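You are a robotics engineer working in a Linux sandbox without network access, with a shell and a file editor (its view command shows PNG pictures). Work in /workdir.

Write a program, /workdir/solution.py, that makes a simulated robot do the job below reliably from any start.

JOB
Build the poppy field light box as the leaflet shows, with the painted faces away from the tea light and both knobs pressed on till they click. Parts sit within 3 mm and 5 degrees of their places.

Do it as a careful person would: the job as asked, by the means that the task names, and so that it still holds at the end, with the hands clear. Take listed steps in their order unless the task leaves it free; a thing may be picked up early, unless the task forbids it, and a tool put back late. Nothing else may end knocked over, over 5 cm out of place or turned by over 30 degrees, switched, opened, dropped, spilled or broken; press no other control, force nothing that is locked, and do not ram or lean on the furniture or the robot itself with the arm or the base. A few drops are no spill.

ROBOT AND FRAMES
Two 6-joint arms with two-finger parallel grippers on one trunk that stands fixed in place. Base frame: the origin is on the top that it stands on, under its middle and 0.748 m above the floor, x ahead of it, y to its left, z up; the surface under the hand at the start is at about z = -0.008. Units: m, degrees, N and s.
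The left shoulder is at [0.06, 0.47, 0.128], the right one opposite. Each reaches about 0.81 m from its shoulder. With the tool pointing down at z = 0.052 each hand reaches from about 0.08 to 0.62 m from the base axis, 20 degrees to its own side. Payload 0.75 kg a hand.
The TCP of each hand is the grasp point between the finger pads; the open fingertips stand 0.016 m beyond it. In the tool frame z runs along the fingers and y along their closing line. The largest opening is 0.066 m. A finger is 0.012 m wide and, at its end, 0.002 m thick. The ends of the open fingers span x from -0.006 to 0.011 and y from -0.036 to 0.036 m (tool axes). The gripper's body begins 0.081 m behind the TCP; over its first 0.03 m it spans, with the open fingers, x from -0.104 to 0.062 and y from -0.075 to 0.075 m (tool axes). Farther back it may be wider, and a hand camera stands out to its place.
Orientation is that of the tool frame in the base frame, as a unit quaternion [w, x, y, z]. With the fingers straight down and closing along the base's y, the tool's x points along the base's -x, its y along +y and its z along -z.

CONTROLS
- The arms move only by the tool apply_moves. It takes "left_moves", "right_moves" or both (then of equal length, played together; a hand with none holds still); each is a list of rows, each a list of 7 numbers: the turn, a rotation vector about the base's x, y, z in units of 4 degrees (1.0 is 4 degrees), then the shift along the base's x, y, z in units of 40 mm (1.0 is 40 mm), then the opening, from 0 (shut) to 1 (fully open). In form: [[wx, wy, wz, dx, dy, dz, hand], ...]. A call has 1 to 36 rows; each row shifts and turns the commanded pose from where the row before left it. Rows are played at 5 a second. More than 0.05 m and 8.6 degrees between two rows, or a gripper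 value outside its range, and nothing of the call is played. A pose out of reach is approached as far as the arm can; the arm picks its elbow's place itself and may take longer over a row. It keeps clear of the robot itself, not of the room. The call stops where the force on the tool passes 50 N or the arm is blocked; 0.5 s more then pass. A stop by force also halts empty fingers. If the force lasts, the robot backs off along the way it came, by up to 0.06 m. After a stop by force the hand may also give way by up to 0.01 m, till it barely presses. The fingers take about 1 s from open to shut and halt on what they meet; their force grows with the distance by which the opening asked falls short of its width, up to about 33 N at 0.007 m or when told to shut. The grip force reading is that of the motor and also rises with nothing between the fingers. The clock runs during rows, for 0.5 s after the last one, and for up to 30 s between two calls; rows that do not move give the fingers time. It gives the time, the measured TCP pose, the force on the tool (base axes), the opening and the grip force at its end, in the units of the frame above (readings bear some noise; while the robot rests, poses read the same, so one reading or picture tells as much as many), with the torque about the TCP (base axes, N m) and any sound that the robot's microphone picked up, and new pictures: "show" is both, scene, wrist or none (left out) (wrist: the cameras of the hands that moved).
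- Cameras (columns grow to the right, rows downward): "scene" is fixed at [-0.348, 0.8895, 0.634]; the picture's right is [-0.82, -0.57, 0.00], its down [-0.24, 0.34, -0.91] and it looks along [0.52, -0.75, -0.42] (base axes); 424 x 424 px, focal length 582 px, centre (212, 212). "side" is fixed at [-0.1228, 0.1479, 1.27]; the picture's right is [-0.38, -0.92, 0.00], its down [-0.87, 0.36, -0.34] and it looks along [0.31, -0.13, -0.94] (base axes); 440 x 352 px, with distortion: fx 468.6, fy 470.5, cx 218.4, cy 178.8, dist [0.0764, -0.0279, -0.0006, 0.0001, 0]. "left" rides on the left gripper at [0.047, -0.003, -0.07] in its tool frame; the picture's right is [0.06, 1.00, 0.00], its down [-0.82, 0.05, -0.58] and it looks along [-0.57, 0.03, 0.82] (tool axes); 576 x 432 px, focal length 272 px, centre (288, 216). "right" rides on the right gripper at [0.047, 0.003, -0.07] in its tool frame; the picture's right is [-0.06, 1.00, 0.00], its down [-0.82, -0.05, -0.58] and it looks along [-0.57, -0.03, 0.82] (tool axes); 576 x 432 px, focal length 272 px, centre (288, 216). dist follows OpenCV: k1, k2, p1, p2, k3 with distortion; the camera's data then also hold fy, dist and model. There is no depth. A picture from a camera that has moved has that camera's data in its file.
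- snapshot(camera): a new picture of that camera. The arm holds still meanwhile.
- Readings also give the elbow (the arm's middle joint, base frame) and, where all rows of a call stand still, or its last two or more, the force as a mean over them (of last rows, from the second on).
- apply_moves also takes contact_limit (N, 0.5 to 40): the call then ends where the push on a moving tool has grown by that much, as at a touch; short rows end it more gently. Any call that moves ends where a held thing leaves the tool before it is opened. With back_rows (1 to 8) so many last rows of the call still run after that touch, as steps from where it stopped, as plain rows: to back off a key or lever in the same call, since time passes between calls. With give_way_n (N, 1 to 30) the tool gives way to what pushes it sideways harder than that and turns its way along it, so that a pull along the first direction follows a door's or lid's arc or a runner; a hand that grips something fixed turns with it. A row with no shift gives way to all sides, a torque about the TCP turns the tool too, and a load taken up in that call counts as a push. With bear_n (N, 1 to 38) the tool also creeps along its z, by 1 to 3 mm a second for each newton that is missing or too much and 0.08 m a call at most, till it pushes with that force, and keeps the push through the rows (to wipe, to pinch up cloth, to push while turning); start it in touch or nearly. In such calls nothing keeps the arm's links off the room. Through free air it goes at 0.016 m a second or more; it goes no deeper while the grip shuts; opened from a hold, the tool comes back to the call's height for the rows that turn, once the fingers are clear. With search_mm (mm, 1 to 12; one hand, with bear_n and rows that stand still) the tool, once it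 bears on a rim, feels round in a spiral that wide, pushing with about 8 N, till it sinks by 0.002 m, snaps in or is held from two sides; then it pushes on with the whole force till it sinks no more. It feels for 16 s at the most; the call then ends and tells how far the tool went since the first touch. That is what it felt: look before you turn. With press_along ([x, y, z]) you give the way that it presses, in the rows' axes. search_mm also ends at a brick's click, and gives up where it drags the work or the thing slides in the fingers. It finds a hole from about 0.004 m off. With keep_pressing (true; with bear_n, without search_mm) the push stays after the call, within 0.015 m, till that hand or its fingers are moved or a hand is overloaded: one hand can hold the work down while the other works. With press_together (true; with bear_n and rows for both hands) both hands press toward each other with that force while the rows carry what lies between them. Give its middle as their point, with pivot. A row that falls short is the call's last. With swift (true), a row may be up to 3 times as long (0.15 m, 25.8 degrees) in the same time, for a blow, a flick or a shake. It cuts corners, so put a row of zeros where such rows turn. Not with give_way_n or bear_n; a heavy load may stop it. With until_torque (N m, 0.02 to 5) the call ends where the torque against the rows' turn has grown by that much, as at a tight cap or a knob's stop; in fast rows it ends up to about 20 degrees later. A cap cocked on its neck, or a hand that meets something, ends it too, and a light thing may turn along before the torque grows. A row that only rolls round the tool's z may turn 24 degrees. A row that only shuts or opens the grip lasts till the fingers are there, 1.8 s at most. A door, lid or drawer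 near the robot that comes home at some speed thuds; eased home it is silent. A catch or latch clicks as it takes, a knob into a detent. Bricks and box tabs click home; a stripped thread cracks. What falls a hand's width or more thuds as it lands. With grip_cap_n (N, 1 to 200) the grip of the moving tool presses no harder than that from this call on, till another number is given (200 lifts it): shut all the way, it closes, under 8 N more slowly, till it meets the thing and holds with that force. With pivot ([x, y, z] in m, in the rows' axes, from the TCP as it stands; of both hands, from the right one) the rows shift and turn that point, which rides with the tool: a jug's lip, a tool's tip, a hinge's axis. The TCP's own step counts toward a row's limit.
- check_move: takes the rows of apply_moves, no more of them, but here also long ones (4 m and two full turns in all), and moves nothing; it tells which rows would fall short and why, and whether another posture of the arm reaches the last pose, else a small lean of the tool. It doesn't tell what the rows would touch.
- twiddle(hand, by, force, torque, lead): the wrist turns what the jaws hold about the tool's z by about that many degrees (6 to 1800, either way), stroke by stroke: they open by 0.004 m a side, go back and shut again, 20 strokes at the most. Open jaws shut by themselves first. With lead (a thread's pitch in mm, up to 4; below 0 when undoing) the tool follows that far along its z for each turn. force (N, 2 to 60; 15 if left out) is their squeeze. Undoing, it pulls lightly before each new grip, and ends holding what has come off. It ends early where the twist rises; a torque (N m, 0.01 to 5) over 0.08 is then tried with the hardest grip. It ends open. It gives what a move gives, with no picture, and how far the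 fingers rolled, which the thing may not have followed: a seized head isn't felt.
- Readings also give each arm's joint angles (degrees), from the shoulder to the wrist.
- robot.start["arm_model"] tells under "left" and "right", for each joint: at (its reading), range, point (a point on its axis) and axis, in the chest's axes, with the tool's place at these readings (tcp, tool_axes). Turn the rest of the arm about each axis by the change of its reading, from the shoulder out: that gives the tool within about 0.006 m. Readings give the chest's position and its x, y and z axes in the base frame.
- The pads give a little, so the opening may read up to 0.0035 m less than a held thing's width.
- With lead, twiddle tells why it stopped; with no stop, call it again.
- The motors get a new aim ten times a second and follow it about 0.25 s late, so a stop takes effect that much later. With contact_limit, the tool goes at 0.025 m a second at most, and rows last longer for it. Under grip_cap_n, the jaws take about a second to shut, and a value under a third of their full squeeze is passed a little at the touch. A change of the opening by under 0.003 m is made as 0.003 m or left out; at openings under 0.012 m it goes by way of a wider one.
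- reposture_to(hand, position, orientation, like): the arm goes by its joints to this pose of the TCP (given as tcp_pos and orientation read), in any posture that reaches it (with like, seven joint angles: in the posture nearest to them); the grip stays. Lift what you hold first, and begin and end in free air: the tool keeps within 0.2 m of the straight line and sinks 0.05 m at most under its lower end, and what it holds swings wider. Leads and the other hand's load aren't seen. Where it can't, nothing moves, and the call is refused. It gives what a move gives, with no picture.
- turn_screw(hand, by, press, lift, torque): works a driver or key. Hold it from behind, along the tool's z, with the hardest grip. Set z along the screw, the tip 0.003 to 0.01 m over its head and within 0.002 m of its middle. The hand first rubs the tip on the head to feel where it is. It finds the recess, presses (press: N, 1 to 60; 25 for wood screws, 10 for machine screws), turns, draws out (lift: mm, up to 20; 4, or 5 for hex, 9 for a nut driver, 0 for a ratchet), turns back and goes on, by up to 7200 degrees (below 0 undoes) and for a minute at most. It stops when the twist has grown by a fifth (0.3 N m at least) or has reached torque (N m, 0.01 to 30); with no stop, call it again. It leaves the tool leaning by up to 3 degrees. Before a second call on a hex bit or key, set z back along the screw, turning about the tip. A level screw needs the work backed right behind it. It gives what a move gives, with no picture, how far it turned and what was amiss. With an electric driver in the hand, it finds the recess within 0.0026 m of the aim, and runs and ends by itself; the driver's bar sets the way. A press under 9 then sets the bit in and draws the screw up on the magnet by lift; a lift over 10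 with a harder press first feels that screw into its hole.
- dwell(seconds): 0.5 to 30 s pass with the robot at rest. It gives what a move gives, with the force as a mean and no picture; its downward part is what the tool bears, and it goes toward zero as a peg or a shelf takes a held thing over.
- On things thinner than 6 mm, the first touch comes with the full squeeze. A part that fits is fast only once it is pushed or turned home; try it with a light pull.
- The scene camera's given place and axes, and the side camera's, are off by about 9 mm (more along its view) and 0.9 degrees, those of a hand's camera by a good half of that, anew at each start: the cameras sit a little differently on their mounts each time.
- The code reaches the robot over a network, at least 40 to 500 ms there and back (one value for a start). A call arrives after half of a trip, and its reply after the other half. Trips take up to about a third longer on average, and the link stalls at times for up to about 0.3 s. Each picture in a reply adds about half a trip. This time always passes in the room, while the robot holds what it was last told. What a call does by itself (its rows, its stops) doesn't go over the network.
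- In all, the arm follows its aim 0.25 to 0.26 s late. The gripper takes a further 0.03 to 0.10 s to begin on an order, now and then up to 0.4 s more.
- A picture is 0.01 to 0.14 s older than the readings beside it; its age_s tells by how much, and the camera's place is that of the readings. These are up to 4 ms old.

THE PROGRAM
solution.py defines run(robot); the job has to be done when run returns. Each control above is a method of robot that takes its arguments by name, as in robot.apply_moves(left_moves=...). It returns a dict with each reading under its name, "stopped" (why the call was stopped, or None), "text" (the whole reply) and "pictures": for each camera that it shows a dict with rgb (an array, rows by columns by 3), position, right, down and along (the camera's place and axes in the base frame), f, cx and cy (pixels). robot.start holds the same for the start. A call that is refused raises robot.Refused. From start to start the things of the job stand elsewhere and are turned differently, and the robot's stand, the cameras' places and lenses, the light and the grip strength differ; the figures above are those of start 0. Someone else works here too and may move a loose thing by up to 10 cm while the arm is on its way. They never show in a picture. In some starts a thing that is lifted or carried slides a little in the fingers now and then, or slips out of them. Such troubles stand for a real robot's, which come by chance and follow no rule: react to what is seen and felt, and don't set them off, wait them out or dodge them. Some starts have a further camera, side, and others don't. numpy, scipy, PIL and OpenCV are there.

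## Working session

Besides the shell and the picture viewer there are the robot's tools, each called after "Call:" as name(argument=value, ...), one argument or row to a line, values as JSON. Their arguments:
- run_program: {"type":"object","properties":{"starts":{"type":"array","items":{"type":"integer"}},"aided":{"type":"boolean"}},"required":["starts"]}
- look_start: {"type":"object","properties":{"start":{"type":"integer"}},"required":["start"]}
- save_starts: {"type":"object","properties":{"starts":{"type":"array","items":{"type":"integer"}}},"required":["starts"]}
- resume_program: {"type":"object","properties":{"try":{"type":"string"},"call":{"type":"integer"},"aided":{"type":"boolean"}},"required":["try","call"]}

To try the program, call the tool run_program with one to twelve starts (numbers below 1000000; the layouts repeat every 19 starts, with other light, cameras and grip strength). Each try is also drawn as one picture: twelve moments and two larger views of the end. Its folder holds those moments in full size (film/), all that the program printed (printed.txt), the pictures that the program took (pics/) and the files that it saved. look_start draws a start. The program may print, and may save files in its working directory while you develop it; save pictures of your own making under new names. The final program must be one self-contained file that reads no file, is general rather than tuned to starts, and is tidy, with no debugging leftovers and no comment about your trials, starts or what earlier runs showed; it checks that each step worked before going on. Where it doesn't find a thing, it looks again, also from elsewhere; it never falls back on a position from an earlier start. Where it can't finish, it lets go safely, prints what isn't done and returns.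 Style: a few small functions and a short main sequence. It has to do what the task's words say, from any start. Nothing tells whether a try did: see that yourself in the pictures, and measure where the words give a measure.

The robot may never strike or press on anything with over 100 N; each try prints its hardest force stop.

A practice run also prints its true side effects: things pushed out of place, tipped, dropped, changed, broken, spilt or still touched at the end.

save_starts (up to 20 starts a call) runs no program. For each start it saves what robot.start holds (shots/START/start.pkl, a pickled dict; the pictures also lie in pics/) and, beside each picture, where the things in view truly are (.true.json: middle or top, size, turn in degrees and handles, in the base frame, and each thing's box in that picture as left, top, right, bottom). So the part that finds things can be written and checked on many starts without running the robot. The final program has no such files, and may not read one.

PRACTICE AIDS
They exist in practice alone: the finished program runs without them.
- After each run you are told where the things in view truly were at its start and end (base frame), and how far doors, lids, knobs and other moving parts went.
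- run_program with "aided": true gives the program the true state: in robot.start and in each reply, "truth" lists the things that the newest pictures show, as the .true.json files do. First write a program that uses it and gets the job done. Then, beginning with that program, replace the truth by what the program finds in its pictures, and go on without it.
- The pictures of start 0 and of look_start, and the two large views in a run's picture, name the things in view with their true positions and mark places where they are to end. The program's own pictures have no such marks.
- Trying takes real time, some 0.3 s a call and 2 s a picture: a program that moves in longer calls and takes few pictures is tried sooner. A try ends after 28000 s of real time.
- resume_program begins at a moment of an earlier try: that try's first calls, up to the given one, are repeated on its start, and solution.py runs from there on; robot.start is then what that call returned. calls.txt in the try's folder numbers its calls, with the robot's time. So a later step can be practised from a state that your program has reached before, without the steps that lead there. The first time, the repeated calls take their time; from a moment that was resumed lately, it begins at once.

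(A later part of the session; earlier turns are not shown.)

```bash
cd /workdir; cat dev/ba.py dev/ba_base.py dev/ba_parts.py; cat dev/survey.txt | head -150
```

```text
"""dev tool: fit parametric shapes to many pictures"""
import numpy as np, cv2, pickle
from scipy.spatial.transform import Rotation as Rot
from scipy.optimize import least_squares
from kin import *
def pose(R=np.eye(3),p=(0,0,0)):
    T=np.eye(4); T[:3,:3]=R; T[:3,3]=p; return T
inv=np.linalg.inv
def campose(p):
    R=np.stack([p['right'],p['down'],p['along']],1); return pose(Rot.from_matrix(R).as_matrix(),p['position'])
def toolpose(o,s):
    q=o[s+'_orientation']; return pose(Rot.from_quat(list(q[1:])+[q[0]]).as_matrix(),o[s+'_tcp_pos'])
def ap(T,X): return X@T[:3,:3].T+T[:3,3]
def proj(X): return X[:,:2]/X[:,2:]*272+[287.5,215.5]
def expm(v): return pose(Rot.from_rotvec(v[:3]).as_matrix(),v[3:])
def seg(a,b,n):
    a,b=np.array(a,float),np.array(b,float); t=(np.arange(n)+.5)/n
    return a+t[:,None]*(b-a), np.tile((b-a)/np.linalg.norm(b-a),(n,1))
def ring(c,r,n=24):
    t=np.arange(n)*2*np.pi/n; u=np.stack([np.cos(t),np.sin(t),0*t],1)
    return np.array(c)+r*u, np.stack([-np.sin(t),np.cos(t),0*t],1)
def cyl(c,r,z0,z1,eye,n):
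    d=eye[:2]-c; L=np.linalg.norm(d); a=np.arctan2(d[1],d[0]); b=np.arccos(min(.99,r/L)); out=[]
    for s in(1,-1):
        q=np.array(c)+r*np.array([np.cos(a+s*b),np.sin(a+s*b)]); out.append(seg([*q,z0],[*q,z1],n))
    return out
def cat(L): return np.vstack([a for a,b in L]),np.vstack([b for a,b in L])
def hidden(P,eye,boxes):
    h=np.zeros(len(P),bool); d=P-eye
    for lo,hi in boxes:
        t1=(np.array(lo)-eye)/d; t2=(np.array(hi)-eye)/d
        a=np.minimum(t1,t2).max(1); b=np.maximum(t1,t2).min(1)
        h|=(a<b)&(a<1)&(b>0)
    return h
def normals(T,P,D):
    u=proj(ap(T,P)); t=proj(ap(T,P+1e-4*D))-u; t/=np.linalg.norm(t,axis=1)[:,None]+1e-12
    return u,np.stack([-t[:,1],t[:,0]],1)
def search(img,u,n,reach,sig):
    s=np.arange(-reach,reach+.01,.25); t=np.stack([n[:,1],-n[:,0]],1); prof=0
    for k in(-1,0,1):
        m=(u[:,None]+k*t[:,None]+s[None,:,None]*n[:,None]).astype(np.float32)
        prof=prof+cv2.remap(img,m[...,0],m[...,1],cv2.INTER_CUBIC,borderMode=cv2.BORDER_REPLICATE)/3
    g=np.linalg.norm(prof[:,4:]-prof[:,:-4],axis=2); s=s[2:-2]
    pk=(g[:,1:-1]>g[:,2:])&(g[:,1:-1]>=g[:,:-2]); sc=np.where(pk,np.minimum(g[:,1:-1],40)*np.exp(-s[1:-1]**2/2/sig**2),0)
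    j=sc.argmax(1)+1; i=np.arange(len(u)); a,b,c=g[i,j-1],g[i,j],g[i,j+1]
    return s[j]+.25*np.clip(.5*(a-c)/(a-2*b+c-1e-9),-.5,.5), np.where(sc.max(1)>0,b,0)
def fingermask(rgb):
    g=rgb.astype(float); m=((g.max(2)<85)&(g[...,0]-g[...,2]<12)).astype(np.uint8)
    m=cv2.morphologyEx(m,cv2.MORPH_OPEN,np.ones((5,5))); n,l=cv2.connectedComponents(m)
    return cv2.dilate(m,np.ones((7,7)))>0
def draw(rgb,items,sc=3):
    im=cv2.resize(rgb[:,:,::-1].copy(),None,fx=sc,fy=sc,interpolation=cv2.INTER_CUBIC)
    for u,col in items:
        for p in u:
            if np.isfinite(p).all() and abs(p).max()<2000: cv2.circle(im,tuple(np.round((p+.5)*sc*16-8).astype(int)),20,col,-1,cv2.LINE_AA,4)
    return im[::-1,::-1].copy()
def bundle(views,model,par,free,sched,verbose=True):
    """views: dict(img,T (object->camera),mask); model(par,eye)->P,D,boxes"""
    for reach,sig,dofree in sched:
        obs=[]
        for v in views:
            eye=inv(v['T'])[:3,3]; P,D,B=model(par,eye); u,n=normals(v['T'],P,D)
            ok=~hidden(P,eye,B)&(u[:,0]>3)&(u[:,0]<572)&(u[:,1]>3)&(u[:,1]<428)&(ap(v['T'],P)[:,2]>.02)
            ok[ok]&=~v['mask'][u[ok,1].astype(int),u[ok,0].astype(int)]
            d,g=search(v['img'],u,n,reach,sig); ok&=g>v.get('min',6)
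            obs.append((ok,(u+d[:,None]*n)[ok],n[ok],np.sqrt(np.minimum(g[ok],30)/30),eye)); v['u']=u[ok]; v['m']=obs[-1][1]
        fr=free if dofree else []
        def res(x):
            p=dict(par); p.update({k:par[k]+x[i] for i,k in enumerate(fr)}); r=[]
            for j,(v,(ok,m,n,w,eye)) in enumerate(zip(views,obs)):
                dx=x[len(fr)+6*j:len(fr)+6*j+6]
                P=model(p,eye)[0][ok]; r.append(((proj(ap(v['T']@expm(dx),P))-m)*n).sum(1)*w); r.append(dx*v.get('prior',1))
            return np.concatenate(r+[x[:len(fr)]*50])
        s=least_squares(res,np.zeros(len(fr)+6*len(views)),loss='cauchy',f_scale=max(.3,sig/4),x_scale=1e-3,max_nfev=8)
        for i,k in enumerate(fr): par[k]+=s.x[i]
        for j,v in enumerate(views): v['T']=v['T']@expm(s.x[len(fr)+6*j:len(fr)+6*j+6])
        if verbose: print(reach,'median res',np.median(abs(s.fun)).round(3),len(s.fun))
    return par
def edgemaps(rgb,blur=2):
    g=cv2.GaussianBlur(rgb.astype(np.float32),(0,0),.8); gx=cv2.Sobel(g,-1,1,0)/8; gy=cv2.Sobel(g,-1,0,1)/8
    mag=np.linalg.norm(np.concatenate([gx,gy],2),axis=2)+1e-3; M=[]
    for k in range(8):
        a=k*np.pi/8; r=np.linalg.norm(gx*np.cos(a)+gy*np.sin(a),axis=2)
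        M.append(cv2.GaussianBlur(cv2.dilate(np.minimum(r/12,1)*(r/mag)**8,np.ones((3,3))),(0,0),blur).astype(np.float32))
    return np.array(M)
def coarse(v,model,par,span=.024,step=.003,yaws=(-3,0,3),zs=(-.008,0,.008)):
    eye=inv(v['T'])[:3,3]; P,D,B=model(par,eye); ok=~hidden(P,eye,B); P,D=P[ok],D[ok]
    M=edgemaps(v['img']); M[:,v['mask']]=.15; best=(-1,None); g=np.arange(-span,span+1e-6,step)
    off=np.array([[x,y,z] for x in g for y in g for z in zs])
    for yaw in yaws:
        T=v['T']@pose(Rz(yaw)); u,n=normals(T,P,D); k=np.round(np.arctan2(n[:,1],n[:,0])/np.pi*8).astype(int)%8
        X=ap(T,P)[None]+(off@T[:3,:3].T)[:,None]; U=np.round(X[...,:2]/np.maximum(X[...,2:],.01)*272+[287.5,215.5]).astype(int)
        ins=(U[...,0]>=0)&(U[...,0]<576)&(U[...,1]>=0)&(U[...,1]<432)
        s=np.where(ins,M[k[None],U[...,1].clip(0,431),U[...,0].clip(0,575)],.15).mean(1)
        if s.max()>best[0]: best=(s.max(),T@pose(p=off[s.argmax()]))
    v['T']=best[1]; return best[0]
def mkview(o,side,W):
    p=o['pictures'][side]; return dict(img=p['rgb'].astype(np.float32),rgb=p['rgb'],T=inv(campose(p))@W,mask=fingermask(p['rgb']),cam=campose(p),o=o)
def sheet(views,fn,cols=2,sc=1.6):
    ims=[draw(v['rgb'],[(v['u'],(0,255,0))],3) for v in views]; ims=[cv2.resize(i,None,fx=sc/3,fy=sc/3,interpolation=cv2.INTER_AREA) for i in ims]
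    while len(ims)%cols: ims.append(ims[0]*0)
    cv2.imwrite(fn,np.vstack([np.hstack(ims[i:i+cols]) for i in range(0,len(ims),cols)]))
def box(lo,hi,n=10,bottom=True):
    (a,b,c),(d,e,f)=lo,hi; L=[]
    for z in ((c,f) if bottom else (f,)):
        L+=[seg([a,b,z],[d,b,z],n),seg([a,e,z],[d,e,z],n),seg([a,b,z],[a,e,z],n),seg([d,b,z],[d,e,z],n)]
    return L+[seg([x,y,c],[x,y,f],n//2) for x in(a,d) for y in(b,e)]
def shr(lo,hi,m=.0004): return (np.array(lo)+m,np.array(hi)-m)
from ba import *
par=dict(h1=.018,h2=.014,ys=.029,yc=-.025,pitch=.018,gw=.0035,gl=.0715,rx=.08,rr=.003,dy=.036,dr=.003,dh=.008,top=.126,ty=.054,tr=.021,L=.092,y0=-.079,y1=.079,cr=.002,rise=0)
def model(p,eye):
    h1,h2,ys,yc,L,y0,y1=[p[k] for k in('h1','h2','ys','yc','L','y0','y1')]; E=[]
    for x in(-L,L):
        E+=[seg([x,y0,h1],[x,ys,h1],14),seg([x,ys,h2],[x,y1,h2],8),seg([x,y0,0],[x,y1,0],16),seg([x,y0,0],[x,y0,h1],3),seg([x,y1,0],[x,y1,h2],3)]
    E+=[seg([-L,y,z],[L,y,z],20) for y,z in((y0,h1),(y0,0),(y1,h2),(y1,0),(ys,h1))]
    for k in range(-2,3):
        y=yc+k*p['pitch']
        E+=[seg([-p['gl'],y+s*p['gw'],h1],[p['gl'],y+s*p['gw'],h1],10) for s in(1,-1)]+[seg([s*p['gl'],y-.002,h1],[s*p['gl'],y+.002,h1],2) for s in(1,-1)]
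    E.append(ring([0,p['ty'],h2],p['tr']))
    B=[shr([-L,y0,0],[L,ys,h1]),shr([-L,ys-.01,0],[L,y1,h2])]
    for x in(-p['rx'],p['rx']):
        E+=cyl(np.array([x,yc]),p['rr'],h1+.003,p['top']-.002,eye,12)+[ring([x,yc,p['top']],p['cr'],8)]
        B.append(([x-.002,yc-.002,h1],[x+.002,yc+.002,p['top']-.002]))
        for y in(yc-p['dy'],yc+p['dy']):
            E+=cyl(np.array([x,y]),p['dr'],h1+.001,h1+p['dh']-.001,eye,2)+[ring([x,y,h1+p['dh']],p['cr'],8),ring([x,y,h1],p['dr'],8)]
            B.append(([x-.002,y-.002,h1],[x+.002,y+.002,h1+p['dh']-.001]))
    return (*cat(E),B)
if __name__=='__main__':
    L=pickle.load(open('/workdir/runs/004_start0/log.pkl','rb'))
    B=pose(Rz(-85),[0.262,0.016,-0.008])
    V=[mkview(o,'right',B) for tag,o in L[1:11]]
    for v in V: print(coarse(v,model,par))
    free=[k for k in par if k not in('L','y0','rise')]
    bundle(V,model,par,free,[(10,6,0),(8,4,0),(6,3,0),(5,2,0),(5,2,1),(4,2,1),(4,1.5,1),(3,1,1),(3,1,1)])
    print({k:round(v*1000,2) for k,v in par.items()})
    for v in V:
        C=B@inv(v['T']); t=toolpose(v['o'],'right'); E=C@inv(v['cam'])
        print(np.round((ap(E,t[None,:3,3])[0]-t[:3,3])*1000,1),np.round(Rot.from_matrix(E[:3,:3]).as_rotvec(degrees=True),2),v['o']['right_joint angles'])
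    sheet([V[i] for i in(0,2,4,7,8,9)],'m.png',2,1.55)
from ba import *
L=pickle.load(open('/workdir/runs/004_start0/log.pkl','rb'))
L3=None
# tray frame: origin table level, centre
par=dict(tx=.115,ty=.13,th=.016,rim=.005,fl=.006,w1x=-.0825,w1y=.068,w2x=-.0305,w2y=.068,wt=.007,wl=.052,wh=.0885,hd=.034,hr=.0038,rx=0,ry=-.068,rL=.092,rW=.054,rt=.008,rhx=.08,rhr=.0038,hl=.03,hw=.007,hh=.025)
def model(p,eye):
    E=[];B=[]; fl=p['fl']
    for d in(0,p['rim']):
        x,y=p['tx']-d,p['ty']-d; E+=box([-x,-y,0],[x,y,p['th']],16,False)[:4]
    for w in('w1','w2'):
        x,y=p[w+'x'],p[w+'y']; lo,hi=[x-p['wt'],y-p['wl'],fl],[x+p['wt'],y+p['wl'],fl+p['wh']]
        E+=box(lo,hi,12); B.append(shr(lo,hi))
        E+=[ring([x,y+k*p['hd'],hi[2]],p['hr'],12) for k in(-1,0,1)]
    x,y=p['rx'],p['ry']; lo,hi=[x-p['rL'],y-p['rW'],fl],[x+p['rL'],y+p['rW'],fl+p['rt']]
    E+=box(lo,hi,16); B.append(shr(lo,hi)); E+=[ring([x+s*p['rhx'],y,hi[2]],p['rhr'],12) for s in(1,-1)]
    lo,hi=[x-p['hl'],y-p['hw'],hi[2]],[x+p['hl'],y+p['hw'],fl+p['hh']]; E+=box(lo,hi,8); B.append(shr(lo,hi))
    return (*cat(E),B)
W=pose(Rz(-88),[0.293,-0.215,-0.008])
V=[mkview(o,'right',W) for tag,o in L[11:18]]
for v in V:
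    g=v['rgb'].astype(float); m=((g.max(2)<70)&(abs(g[...,0]-g[...,1])<7)).astype(np.uint8); v['mask']=cv2.dilate(cv2.morphologyEx(m,cv2.MORPH_OPEN,np.ones((9,9))),np.ones((7,7)))>0
    print(coarse(v,model,par))
free=[k for k in par if k not in('tx','ty','fl','wh','wl','rL')]
bundle(V,model,par,free,[(10,6,0),(8,4,0),(8,4,1),(6,3,1),(5,2,1),(4,1.5,1),(3,1,1),(3,1,1)])
print({k:float(round(v*1000,2)) for k,v in par.items()})
pickle.dump(V,open('Vtray.pkl','wb'))
sheet([V[i] for i in(0,1,3,4)],'m.png',2,1.55)
== start 0 L [0.3842, 0.1609, 0.2059] R [0.3233, -0.1417, 0.2534] [('scene', [-0.35, 0.89, 0.63], 582.5, (424, 424)), ('side', [-0.12, 0.15, 1.27], 468.6, (352, 440))]
    blue sky panel [0.222, 0.224, 0.048] [0.14, 0.004, 0.1] -85.0 0 [-0.002, 0.098]
    case parts board [0.293, -0.215, 0.0] [0.23, 0.26, 0.016] -88.0 0 [-0.008, 0.008]
    case roof [0.225, -0.217, 0.01] [0.184, 0.108, 0.025] -88.0 0 [-0.002, 0.023]
    cut-out board [0.258, 0.227, 0.001] [0.18, 0.2, 0.018] -85.0 0 [-0.008, 0.01]
    dark wooden knob [0.33, -0.295, 0.01] [0.02, 0.02, 0.025] -88.0 0 [-0.002, 0.023]
    dark wooden knob [0.353, -0.217, 0.007] [0.02, 0.02, 0.025] 97.0 83 [-0.004, 0.019]
    electric tea light [0.389, -0.266, 0.016] [0.038, 0.038, 0.037] -88.0 0 [-0.002, 0.035]
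    green grass panel [0.294, 0.231, 0.048] [0.14, 0.004, 0.1] -85.0 0 [-0.002, 0.098]
    grooved base [0.262, 0.016, 0.055] [0.184, 0.158, 0.126] -85.0 0 [-0.008, 0.118]
    light box leaflet [0.532, 0.031, 0.124] [0.42, 0.193, 0.265] -89.0 0 [-0.008, 0.257]
    purple hill panel [0.258, 0.227, 0.048] [0.14, 0.004, 0.1] -85.0 0 [-0.002, 0.098]
    red poppy panel [0.186, 0.221, 0.048] [0.14, 0.004, 0.1] -85.0 0 [-0.002, 0.098]
    side wall [0.358, -0.13, 0.042] [0.014, 0.104, 0.089] -88.0 0 [-0.002, 0.086]
    side wall [0.36, -0.182, 0.042] [0.014, 0.104, 0.089] -88.0 0 [-0.002, 0.086]
    yellow t-shirt [0.343, 0.463, 0.014] None None None None
    yellow wheat panel [0.33, 0.234, 0.048] [0.14, 0.004, 0.1] -85.0 0 [-0.002, 0.098]
== start 1 L [0.285, 0.0449, 0.2639] R [0.3225, -0.2637, 0.2437] [('scene', [-0.06, -0.01, 0.97], 494.4, (424, 424)), ('side', [-0.43, 0.96, 1.26], 468.6, (352, 440))]
    blue sky panel [0.246, 0.22, 0.046] [0.14, 0.004, 0.1] -97.0 0 [-0.004, 0.096]
    case parts board [0.239, -0.24, -0.002] [0.23, 0.26, 0.016] -97.0 0 [-0.01, 0.006]
    case roof [0.171, -0.232, 0.009] [0.184, 0.108, 0.025] -97.0 0 [-0.004, 0.021]
    cut-out board [0.281, 0.215, -0.001] [0.18, 0.2, 0.018] -97.0 0 [-0.01, 0.008]
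    dark wooden knob [0.251, -0.263, 0.006] [0.02, 0.02, 0.025] 105.0 83 [-0.006, 0.017]
    dark wooden knob [0.263, -0.325, 0.009] [0.02, 0.02, 0.025] -97.0 0 [-0.004, 0.021]
    electric tea light [0.326, -0.306, 0.015] [0.038, 0.038, 0.037] -97.0 0 [-0.004, 0.033]
    green grass panel [0.317, 0.211, 0.046] [0.14, 0.004, 0.1] -97.0 0 [-0.004, 0.096]
    grooved base [0.19, 0.002, 0.053] [0.184, 0.158, 0.126] -97.0 0 [-0.01, 0.116]
    light box leaflet [0.513, -0.006, 0.123] [0.42, 0.193, 0.265] -97.0 0 [-0.01, 0.255]
    napkin [0.309, -0.461, 0.018] None None None None
    purple hill panel [0.281, 0.215, 0.046] [0.14, 0.004, 0.1] -97.0 0 [-0.004, 0.096]
    red poppy panel [0.21, 0.224, 0.046] [0.14, 0.004, 0.1] -97.0 0 [-0.004, 0.096]
    side wall [0.31, -0.218, 0.04] [0.014, 0.104, 0.089] -97.0 0 [-0.004, 0.085]
    side wall [0.316, -0.166, 0.04] [0.014, 0.104, 0.089] -97.0 0 [-0.004, 0.085]
    yellow wheat panel [0.353, 0.206, 0.046] [0.14, 0.004, 0.1] -97.0 0 [-0.004, 0.096]
== start 2 L [0.3502, 0.0419, 0.2119] R [0.2985, -0.189, 0.304] [('scene', [-0.27, 0.55, 0.35], 485.3, (424, 424)), ('side', [0.04, -0.09, 0.96], 467.3, (352, 440))]
    blue sky panel [0.285, 0.181, 0.054] [0.14, 0.004, 0.1] -98.0 0 [0.004, 0.104]
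    case parts board [0.288, -0.264, 0.006] [0.23, 0.26, 0.016] -96.0 0 [-0.002, 0.014]
    case roof [0.22, -0.256, 0.016] [0.184, 0.108, 0.025] -96.0 0 [0.004, 0.029]
    cut-out board [0.321, 0.176, 0.007] [0.18, 0.2, 0.018] -98.0 0 [-0.002, 0.016]
    dark wooden knob [0.305, -0.311, 0.013] [0.02, 0.02, 0.025] -173.0 83 [0.002, 0.025]
    dark wooden knob [0.312, -0.349, 0.016] [0.02, 0.02, 0.025] -96.0 0 [0.004, 0.029]
    electric tea light [0.358, -0.299, 0.022] [0.038, 0.038, 0.037] -61.0 0 [0.004, 0.041]
    green grass panel [0.356, 0.171, 0.054] [0.14, 0.004, 0.1] -98.0 0 [0.004, 0.104]
    grooved base [0.262, -0.038, 0.061] [0.184, 0.158, 0.126] 0.0 0 [-0.002, 0.124]
    light box leaflet [0.56, -0.046, 0.13] [0.42, 0.193, 0.265] -95.0 0 [-0.002, 0.263]
    purple hill panel [0.321, 0.176, 0.054] [0.14, 0.004, 0.1] -98.0 0 [0.004, 0.104]
    red poppy panel [0.249, 0.186, 0.054] [0.14, 0.004, 0.1] -98.0 0 [0.004, 0.104]
    side wall [0.359, -0.242, 0.048] [0.014, 0.104, 0.089] -96.0 0 [0.004, 0.092]
    side wall [0.365, -0.19, 0.048] [0.014, 0.104, 0.089] -96.0 0 [0.004, 0.092]
    yellow t-shirt [0.437, 0.399, 0.02] None None None None
    yellow wheat panel [0.392, 0.166, 0.054] [0.14, 0.004, 0.1] -98.0 0 [0.004, 0.104]
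== start 3 L [0.338, 0.0991, 0.2128] R [0.3539, -0.2216, 0.2455] [('scene', [-0.09, -0.0, 0.64], 215.6, (424, 424)), ('side', [-0.09, 0.01, 0.96], 468.6, (352, 440))]
    blue sky panel [0.21, 0.202, 0.054] [0.14, 0.004, 0.1] -89.0 0 [0.004, 0.104]
    case parts board [0.276, -0.249, 0.006] [0.23, 0.26, 0.016] -89.0 0 [-0.002, 0.014]
    case roof [0.208, -0.25, 0.016] [0.184, 0.108, 0.025] -89.0 0 [0.004, 0.029]
    cut-out board [0.246, 0.203, 0.007] [0.18, 0.2, 0.018] -89.0 0 [-0.002, 0.016]
    dark wooden knob [0.311, -0.276, 0.016] [0.02, 0.02, 0.025] -89.0 0 [0.004, 0.029]
    dark wooden knob [0.312, -0.33, 0.016] [0.02, 0.02, 0.025] -89.0 0 [0.004, 0.029]
    electric tea light [0.371, -0.302, 0.022] [0.038, 0.038, 0.037] -89.0 0 [0.004, 0.041]
    green grass panel [0.282, 0.203, 0.054] [0.14, 0.004, 0.1] -89.0 0 [0.004, 0.104]
    grooved base [0.181, -0.006, 0.061] [0.184, 0.158, 0.126] 169.0 0 [-0.002, 0.124]
    light box leaflet [0.52, -0.053, 0.131] [0.42, 0.193, 0.265] -89.0 0 [-0.002, 0.263]
    napkin [0.377, -0.458, 0.025] None None None None
    purple hill panel [0.246, 0.203, 0.054] [0.14, 0.004, 0.1] -89.0 0 [0.004, 0.104]
    red poppy panel [0.174, 0.201, 0.054] [0.14, 0.004, 0.1] -89.0 0 [0.004, 0.104]
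    side wall [0.342, -0.165, 0.048] [0.014, 0.104, 0.089] -89.0 0 [0.004, 0.093]
    side wall [0.343, -0.217, 0.048] [0.014, 0.104, 0.089] -89.0 0 [0.004, 0.093]
    yellow wheat panel [0.318, 0.204, 0.054] [0.14, 0.004, 0.1] -89.0 0 [0.004, 0.104]
== start 4 L [0.3373, 0.0994, 0.2069] R [0.3036, -0.1809, 0.2612] [('scene', [-0.01, -0.04, 0.99], 514.7, (424, 424)), ('side', [-0.28, 0.64, 0.4], 468.6, (352, 440))]
    blue sky panel [0.222, 0.217, 0.048] [0.14, 0.004, 0.1] -95.0 0 [-0.002, 0.098]
    case parts board [0.236, -0.24, 0.0] [0.23, 0.26, 0.016] -95.0 0 [-0.008, 0.008]
    case roof [0.168, -0.235, 0.01] [0.184, 0.108, 0.025] -95.0 0 [-0.002, 0.023]
    cut-out board [0.258, 0.214, 0.001] [0.18, 0.2, 0.018] -95.0 0 [-0.008, 0.01]
    dark wooden knob [0.26, -0.25, 0.007] [0.02, 0.02, 0.025] 112.0 83 [-0.004, 0.019]
    dark wooden knob [0.266, -0.289, 0.007] [0.02, 0.02, 0.025] 160.0 83 [-0.004, 0.019]
    electric tea light [0.338, -0.289, 0.016] [0.038, 0.038, 0.037] 30.0 0 [-0.002, 0.035]
    green grass panel [0.294, 0.211, 0.048] [0.14, 0.004, 0.1] -95.0 0 [-0.002, 0.098]
    grooved base [0.184, 0.004, 0.055] [0.184, 0.158, 0.126] -167.0 0 [-0.008, 0.118]
    light box leaflet [0.499, -0.025, 0.124] [0.42, 0.193, 0.265] -95.0 0 [-0.008, 0.257]
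    purple hill panel [0.258, 0.214, 0.048] [0.14, 0.004, 0.1] -95.0 0 [-0.002, 0.098]
    red poppy panel [0.186, 0.22, 0.048] [0.14, 0.004, 0.1] -95.0 0 [-0.002, 0.098]
    side wall [0.306, -0.216, 0.042] [0.014, 0.104, 0.089] -95.0 0 [-0.002, 0.086]
    side wall [0.31, -0.164, 0.042] [0.014, 0.104, 0.089] -95.0 0 [-0.002, 0.086]
    yellow t-shirt [0.366, 0.426, 0.014] None None None None
    yellow wheat panel [0.33, 0.208, 0.048] [0.14, 0.004, 0.1] -95.0 0 [-0.002, 0.098]
== start 5 L [0.3372, 0.1019, 0.2094] R [0.3666, -0.2451, 0.2097] [('scene', [-0.35, 0.86, 0.62], 582.5, (424, 424)), ('side', [0.1, -0.05, 0.96], 468.6, (352, 440))]
    blue sky panel [0.245, 0.228, 0.05] [0.14, 0.004, 0.1] -90.0 0 [0.0, 0.1]
    case parts board [0.299, -0.225, 0.002] [0.23, 0.26, 0.016] -90.0 0 [-0.006, 0.01]
    case roof [0.231, -0.224, 0.013] [0.184, 0.108, 0.025] -90.0 0 [0.0, 0.025]
    cut-out board [0.281, 0.227, 0.003] [0.18, 0.2, 0.018] -90.0 0 [-0.006, 0.012]
    dark wooden knob [0.333, -0.307, 0.013] [0.02, 0.02, 0.025] -90.0 0 [0.0, 0.025]
    dark wooden knob [0.333, -0.253, 0.013] [0.02, 0.02, 0.025] -90.0 0 [0.0, 0.025]
    electric tea light [0.393, -0.28, 0.019] [0.038, 0.038, 0.037] -90.0 0 [0.0, 0.037]
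    green grass panel [0.317, 0.227, 0.05] [0.14, 0.004, 0.1] -90.0 0 [0.0, 0.1]
    grooved base [0.315, 0.007, 0.057] [0.184, 0.158, 0.126] 88.0 0 [-0.006, 0.12]
    light box leaflet [0.547, -0.005, 0.127] [0.42, 0.193, 0.265] -90.0 0 [-0.006, 0.26]
    napkin [0.395, -0.436, 0.022] None None None None
    purple hill panel [0.281, 0.227, 0.05] [0.14, 0.004, 0.1] -90.0 0 [0.0, 0.1]
    red poppy panel [0.209, 0.228, 0.05] [0.14, 0.004, 0.1] -90.0 0 [0.0, 0.1]
    side wall [0.367, -0.195, 0.045] [0.014, 0.104, 0.089] -90.0 0 [0.0, 0.089]
    side wall [0.367, -0.143, 0.045] [0.014, 0.104, 0.089] -90.0 0 [0.0, 0.089]
    yellow wheat panel [0.353, 0.227, 0.05] [0.14, 0.004, 0.1] -90.0 0 [0.0, 0.1]
== start 6 L [0.3454, 0.0664, 0.209] R [0.2837, -0.2109, 0.2843] [('scene', [-0.24, 0.09, 1.27], 582.5, (424, 424)), ('side', [0.35, 0.19, 0.94], 386.9, (352, 440))]
    blue sky panel [0.208, 0.206, 0.05] [0.14, 0.004, 0.1] -91.0 0 [0.0, 0.1]
    case parts board [0.257, -0.253, 0.002] [0.23, 0.26, 0.016] -91.0 0 [-0.006, 0.01]
    case roof [0.189, -0.252, 0.013] [0.184, 0.108, 0.025] -91.0 0 [0.0, 0.025]
    cut-out board [0.244, 0.205, 0.003] [0.18, 0.2, 0.018] -91.0 0 [-0.006, 0.012]
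    dark wooden knob [0.29, -0.335, 0.013] [0.02, 0.02, 0.025] -91.0 0 [0.0, 0.025]
    dark wooden knob [0.29, -0.281, 0.013] [0.02, 0.02, 0.025] -91.0 0 [0.0, 0.025]
    electric tea light [0.36, -0.268, 0.019] [0.038, 0.038, 0.037] -98.0 0 [0.0, 0.037]
    green grass panel [0.28, 0.205, 0.05] [0.14, 0.004, 0.1] -91.0 0 [0.0, 0.1]
    grooved base [0.164, -0.016, 0.057] [0.184, 0.158, 0.126] 11.0 0 [-0.006, 0.12]
    light box leaflet [0.504, -0.019, 0.127] [0.42, 0.193, 0.265] -91.0 0 [-0.006, 0.259]
    napkin [0.351, -0.465, 0.022] None None None None
    purple hill panel [0.244, 0.205, 0.05] [0.14, 0.004, 0.1] -91.0 0 [0.0, 0.1]
    red poppy panel [0.172, 0.207, 0.05] [0.14, 0.004, 0.1] -91.0 0 [0.0, 0.1]
    side wall [0.325, -0.224, 0.044] [0.014, 0.104, 0.089] -91.0 0 [0.0, 0.089]
    side wall [0.326, -0.172, 0.044] [0.014, 0.104, 0.089] -91.0 0 [0.0, 0.089]
    yellow wheat panel [0.316, 0.204, 0.05] [0.14, 0.004, 0.1] -91.0 0 [0.0, 0.1]
== start 7 L [0.3404, 0.0916, 0.2498] R [0.3138, -0.1609, 0.2471] [('scene', [-0.32, 0.6, 0.48], 522.7, (424, 424)), ('side', [-0.07, 0.19, 0.95], 464.0, (352, 440))]
    blue sky panel [0.179, 0.256, 0.046] [0.14, 0.004, 0.1] -89.0 0 [-0.004, 0.096]
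    case parts board [0.256, -0.217, -0.002] [0.23, 0.26, 0.016] -88.0 0 [-0.01, 0.006]
    case roof [0.188, -0.219, 0.009] [0.184, 0.108, 0.025] -88.0 0 [-0.004, 0.021]
    cut-out board [0.215, 0.257, -0.001] [0.18, 0.2, 0.018] -89.0 0 [-0.01, 0.008]
    dark wooden knob [0.273, -0.229, 0.006] [0.02, 0.02, 0.025] -176.0 83 [-0.006, 0.017]
    dark wooden knob [0.294, -0.297, 0.009] [0.02, 0.02, 0.025] -88.0 0 [-0.004, 0.021]
    electric tea light [0.343, -0.285, 0.015] [0.038, 0.038, 0.037] -173.0 0 [-0.004, 0.033]
    green grass panel [0.251, 0.258, 0.046] [0.14, 0.004, 0.1] -89.0 0 [-0.004, 0.096]
    grooved base [0.224, 0.042, 0.053] [0.184, 0.158, 0.126] -13.0 0 [-0.01, 0.116]
    light box leaflet [0.49, 0.031, 0.123] [0.42, 0.193, 0.265] -88.0 0 [-0.01, 0.255]
    napkin [0.361, -0.424, 0.018] None None None None
    purple hill panel [0.215, 0.257, 0.046] [0.14, 0.004, 0.1] -89.0 0 [-0.004, 0.096]
    red poppy panel [0.143, 0.255, 0.046] [0.14, 0.004, 0.1] -89.0 0 [-0.004, 0.096]
    side wall [0.321, -0.132, 0.04] [0.014, 0.104, 0.089] -88.0 0 [-0.004, 0.085]
    side wall [0.323, -0.184, 0.04] [0.014, 0.104, 0.089] -88.0 0 [-0.004, 0.085]
    yellow wheat panel [0.287, 0.259, 0.046] [0.14, 0.004, 0.1] -89.0 0 [-0.004, 0.096]
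== start 8 L [0.3408, 0.0891, 0.2081] R [0.2951, -0.1936, 0.2815] [('scene', [-0.59, 0.65, 0.61], 582.5, (424, 424)), ('side', [-0.01, 0.05, 0.96], 442.4, (352, 440))]
    blue sky panel [0.243, 0.206, 0.051] [0.14, 0.004, 0.1] -79.0 0 [0.001, 0.101]
    case parts board [0.335, -0.256, 0.003] [0.23, 0.26, 0.016] -84.0 0 [-0.005, 0.011]
    case roof [0.268, -0.263, 0.013] [0.184, 0.108, 0.025] -84.0 0 [0.001, 0.026]
    cut-out board [0.278, 0.213, 0.004] [0.18, 0.2, 0.018] -79.0 0 [-0.005, 0.013]
    dark wooden knob [0.372, -0.281, 0.013] [0.02, 0.02, 0.025] -84.0 0 [0.001, 0.026]
    dark wooden knob [0.377, -0.335, 0.013] [0.02, 0.02, 0.025] -84.0 0 [0.001, 0.026]
    electric tea light [0.434, -0.302, 0.019] [0.038, 0.038, 0.037] -84.0 0 [0.001, 0.038]
    green grass panel [0.314, 0.219, 0.051] [0.14, 0.004, 0.1] -79.0 0 [0.001, 0.101]
    grooved base [0.294, -0.021, 0.057] [0.184, 0.158, 0.126] -85.0 0 [-0.005, 0.12]
    light box leaflet [0.555, 0.004, 0.127] [0.42, 0.193, 0.265] -84.0 0 [-0.005, 0.26]
    purple hill panel [0.278, 0.213, 0.051] [0.14, 0.004, 0.1] -79.0 0 [0.001, 0.101]
    red poppy panel [0.208, 0.199, 0.051] [0.14, 0.004, 0.1] -79.0 0 [0.001, 0.101]
    side wall [0.395, -0.168, 0.045] [0.014, 0.104, 0.089] -84.0 0 [0.001, 0.089]
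```

```bash
cd /workdir; cat dev/an3.py; ls runs/004_start0 runs/004_start0/pics start0 start0/pics shots/0 shots/0/pics; cat shots/0/pics/*right*.true.json | head -80; cat dev/m2.py dev/crop.py
```

```text
from ba import *
np.set_printoptions(linewidth=200,suppress=True)
VB=pickle.load(open('Vbase.pkl','rb')); VT=pickle.load(open('Vtray.pkl','rb'))
def logm(T): return np.r_[Rot.from_matrix(T[:3,:3]).as_rotvec(),T[:3,3]]
D=[(0,v) for v in VB]+[(1,v) for v in VT]
o=D[0][1]['o']; X0=inv(toolpose(o,'right'))@D[0][1]['cam']; print(np.round(X0,4))
Q=[ik('right',toolpose(v['o'],'right')[:3,3],toolpose(v['o'],'right')[:3,:3]) for k,v in D]
def grav(q):
    p,R=fk('right',q); u=np.array([np.cos(np.radians(q[0])),np.sin(np.radians(q[0])),0]); z=R[:,2]
    a=np.sin(np.radians(q[1]+11.3))*.306; b=np.sin(np.radians(q[1]+q[2]))*.3; c=z@u
    t4=np.hypot(z[0],z[1])
    R3=Rz(q[0])@Ry(q[1]+q[2]); m=np.cross(z,[0,0,-1])
    return np.array([0,a*2.5+b*1.6+c*.1,b*1.6+c*.1,m@R3[:,2]*.1,m@(R3@Rz(q[3]))[:,1]*.1,0])
def run(use):
    def res(x):
        r=[]; W=[pose(Rz(-85+x[3]),np.array([.262,.016,-.008])+x[:3]*1e-3),pose(Rz(-88+x[6]),np.array([.293,-.215,-.008])+np.r_[x[4:6],x[7]]*1e-3)]
        for (k,v),q in zip(D,Q):
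            p,R=fk('right',q+x[8:14]+use*x[20:26]*grav(q)); C=pose(R,p)@X0@expm(np.r_[np.radians(x[14:17]),x[17:20]*1e-3])
            e=logm(inv(W[k])@C@v['T']); r.append(np.r_[np.degrees(e[:3])/.1,e[3:]*1000/.4])
        return np.concatenate(r+[x[:8]/1,x[8:14]/3,x[14:17]/.5,x[17:20]/4,x[20:]/5])
    s=least_squares(res,np.zeros(26),loss='soft_l1'); x=s.x
    print('obj',x[:8].round(1),'\noff',x[8:14].round(2),'cam',x[14:20].round(2),'sag',x[20:].round(2)); print((s.fun[:6*len(D)].reshape(-1,6)*[.1,.1,.1,.4,.4,.4]).round(2))
run(0); run(1)
runs/004_start0:
calls.txt
film
film.png
log.pkl
pics
printed.txt
solution.py

runs/004_start0/pics:
000_left.json
000_left.png
000_right.json
000_right.png
000_scene.json
000_scene.png
000_side.json
000_side.png
005_right.json
005_right.png
008_right.json
008_right.png
012_right.json
012_right.png
016_right.json
016_right.png
019_right.json
019_right.png
023_right.json
023_right.png
027_right.json
027_right.png
030_right.json
030_right.png
034_right.json
034_right.png
038_right.json
038_right.png
042_right.json
042_right.png
046_right.json
046_right.png
050_right.json
050_right.png
054_right.json
054_right.png
058_right.json
058_right.png
062_right.json
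062_right.png
066_right.json
066_right.png
070_right.json
070_right.png
074_right.json
074_right.png
078_right.json
078_right.png
083_left.json
083_left.png
086_left.json
086_left.png
090_left.json
090_left.png
094_left.json
094_left.png

shots/0:
pics
start.pkl

shots/0/pics:
000_left.json
000_left.png
000_left.true.json
000_right.json
000_right.png
000_right.true.json
000_scene.json
000_scene.png
000_scene.true.json
000_side.json
000_side.png
000_side.true.json

start0:
pics

start0/pics:
000_left.json
000_left.png
000_right.json
000_right.png
000_scene.json
000_scene.png
000_side.json
000_side.png
{"time_s": 0.0, "things": [{"name": "grooved base", "centre": [0.262, 0.016, 0.055], "size": [0.184, 0.158, 0.126], "yaw": -85.0, "tilt": 0, "foot_top_z": [-0.008, 0.118], "box": [361, 0, 568, 115]}, {"name": "green grass panel", "centre": [0.294, 0.231, 0.048], "size": [0.14, 0.004, 0.1], "yaw": -85.0, "tilt": 0, "foot_top_z": [-0.002, 0.098]}, {"name": "red poppy panel", "centre": [0.186, 0.221, 0.048], "size": [0.14, 0.004, 0.1], "yaw": -85.0, "tilt": 0, "foot_top_z": [-0.002, 0.098]}, {"name": "yellow wheat panel", "centre": [0.33, 0.234, 0.048], "size": [0.14, 0.004, 0.1], "yaw": -85.0, "tilt": 0, "foot_top_z": [-0.002, 0.098]}, {"name": "purple hill panel", "centre": [0.258, 0.227, 0.048], "size": [0.14, 0.004, 0.1], "yaw": -85.0, "tilt": 0, "foot_top_z": [-0.002, 0.098]}, {"name": "blue sky panel", "centre": [0.222, 0.224, 0.048], "size": [0.14, 0.004, 0.1], "yaw": -85.0, "tilt": 0, "foot_top_z": [-0.002, 0.098]}, {"name": "side wall", "centre": [0.358, -0.13, 0.042], "size": [0.014, 0.104, 0.089], "yaw": -88.0, "tilt": 0, "foot_top_z": [-0.002, 0.086], "box": [301, 74, 324, 198]}, {"name": "side wall", "centre": [0.36, -0.182, 0.042], "size": [0.014, 0.104, 0.089], "yaw":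 -88.0, "tilt": 0, "foot_top_z": [-0.002, 0.086], "box": [242, 79, 277, 201]}, {"name": "case roof", "centre": [0.225, -0.217, 0.01], "size": [0.184, 0.108, 0.025], "yaw": -88.0, "tilt": 0, "foot_top_z": [-0.002, 0.023], "box": [120, 0, 316, 59]}, {"name": "electric tea light", "centre": [0.389, -0.266, 0.016], "size": [0.038, 0.038, 0.037], "yaw": -88.0, "tilt": 0, "foot_top_z": [-0.002, 0.035], "box": [183, 139, 217, 173]}, {"name": "dark wooden knob", "centre": [0.353, -0.217, 0.007], "size": [0.02, 0.02, 0.025], "yaw": 97.0, "tilt": 83, "foot_top_z": [-0.004, 0.019], "box": [224, 115, 247, 134]}, {"name": "dark wooden knob", "centre": [0.33, -0.295, 0.01], "size": [0.02, 0.02, 0.025], "yaw": -88.0, "tilt": 0, "foot_top_z": [-0.002, 0.023], "box": [151, 98, 174, 118]}, {"name": "light box leaflet", "centre": [0.532, 0.031, 0.124], "size": [0.42, 0.193, 0.265], "yaw": -89.0, "tilt": 0, "foot_top_z": [-0.008, 0.257], "box": [273, 169, 576, 432]}, {"name": "cut-out board", "centre": [0.258, 0.227, 0.001], "size": [0.18, 0.2, 0.018], "yaw": -85.0, "tilt": 0, "foot_top_z": [-0.008, 0.01], "box": [542, 21, 576, 119]}, {"name": "case parts board", "centre": [0.293, -0.215, 0.0], "size": [0.23, 0.26, 0.016], "yaw": -88.0, "tilt": 0, "foot_top_z": [-0.008, 0.008], "box": [98, 0, 339, 184]}, {"name": "yellow t-shirt", "centre": [0.343, 0.463, 0.014], "corners": [[0.272, 0.51, 0.01], [0.272, 0.38, -0.005], [0.41, 0.375, 0.001], [0.375, 0.539, 0.007]], "top_z": 0.06, "own_corners": [[0.317, 0.414, -0.007], [0.285, 0.474, -0.007], [0.312, 0.51, -0.007], [0.414, 0.387, -0.007]], "lies_open": 0.29, "neck": [0.334, 0.491, 0.022]}]}import sys,cv2,numpy as np
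# usage: m2.py out cols scale rot files...
out,cols,sc,rot=sys.argv[1],int(sys.argv[2]),float(sys.argv[3]),int(sys.argv[4]); ims=[]
for f in sys.argv[5:]:
    im=cv2.imread(f)
    if rot: im=im[::-1,::-1]
    im=cv2.resize(im,None,fx=sc,fy=sc,interpolation=cv2.INTER_CUBIC if sc>1 else cv2.INTER_AREA)
    cv2.putText(im,f.split('/')[-1][:-4],(3,14),0,0.5,(0,255,255),1); ims.append(im)
H=max(i.shape[0] for i in ims); W=max(i.shape[1] for i in ims)
ims=[np.pad(i,((0,H-i.shape[0]),(0,W-i.shape[1]),(0,0))) for i in ims]
while len(ims)%cols: ims.append(np.zeros_like(ims[0]))
cv2.imwrite(out,np.vstack([np.hstack(ims[i:i+cols]) for i in range(0,len(ims),cols)]))
import sys,cv2,numpy as np
# crop.py out cols size  file:cx:cy:half ... (coords in unrotated picture; shown rotated 180 if ROT)
out,cols,size=sys.argv[1],int(sys.argv[2]),int(sys.argv[3]); ims=[]
for a in sys.argv[4:]:
    f,cx,cy,h=a.split(':'); cx,cy,h=int(cx),int(cy),int(h)
    im=cv2.imread(f)[::-1,::-1]; im=np.pad(im,((h,h),(h,h),(0,0)))[cy:cy+2*h,cx:cx+2*h]
    ims.append(cv2.resize(im,(size,size),interpolation=cv2.INTER_CUBIC))
while len(ims)%cols: ims.append(np.zeros_like(ims[0]))
cv2.imwrite(out,np.vstack([np.hstack(ims[i:i+cols]) for i in range(0,len(ims),cols)]))
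```

View /workdir/start0/pics/000_scene.png

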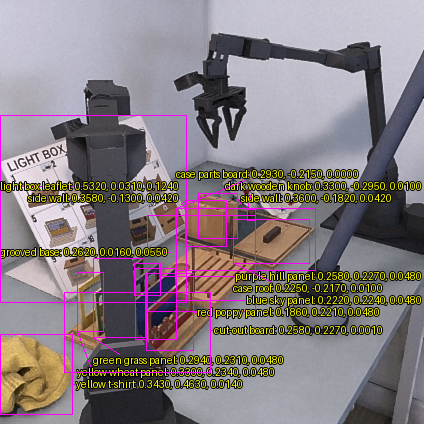

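```bash
cd /workdir/dev; P=../runs/004_start0/pics; python m2.py m.png 3 0.9 1 $P/000_left.png $P/000_right.png $P/008_right.png $P/046_right.png $P/058_right.png $P/074_right.png $P/078_right.png $P/083_left.png $P/086_left.png $P/090_left.png $P/094_left.png $P/070_right.png; cat ../runs/004_start0/solution.py
```

```text
import sys,time; sys.path.insert(0,'/workdir/dev')
from lib0 import *
def run(robot):
    L=Arm(robot,'left'); R=Arm(robot,'right')
    log('start',robot.start)
    L.go([0.25,0.3,0.25],DOWN)
    def view(A,t,d,az,el,off=15,tag=''):
        p,Rm=cam_pose(t,d,az,el,off)
        A.go([A.cp[0],A.cp[1],max(A.cp[2],0.17)],hold=0); A.go([p[0],p[1],max(p[2],0.17)],Rm,hold=0)
        log(tag,A.go(p,Rm,show='wrist',hold=2))
    b=[0.25,0.016,0.01]
    for az,el,d in((90,70,0.25),(90,50,0.27),(60,60,0.26),(30,75,0.25),(0,85,0.25),(0,60,0.25),(120,70,0.25)):
        view(R,b,d,az,el,tag='base')
    view(R,[0.245,-0.07,0.02],0.16,90,35,5,'rod')
    view(R,[0.22,0.01,0.01],0.14,0,45,10,'groove')
    view(R,[0.31,0.02,0.01],0.13,0,70,15,'recess')
    for az,el,d in((0,85,0.16),(90,60,0.17),(45,50,0.2)):
        view(R,[0.359,-0.16,0.08],d,az,el,tag='walls')
    for az,el,d in((0,85,0.2),(90,50,0.2),(45,50,0.2),(0,45,0.17)):
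        view(R,[0.225,-0.217,0.01],d,az,el,tag='roof')
    for az,el,d in((0,85,0.14),(70,45,0.14),(0,40,0.14)):
        view(R,[0.36,-0.26,0.01],d,az,el,tag='knobs')
    R.go([0.25,-0.25,0.22],DOWN)
    for az,el,d in((0,75,0.27),(-90,75,0.27),(-90,50,0.27),(-45,55,0.27)):
        view(L,[0.258,0.227,0.03],d,az,el,tag='rack')
```

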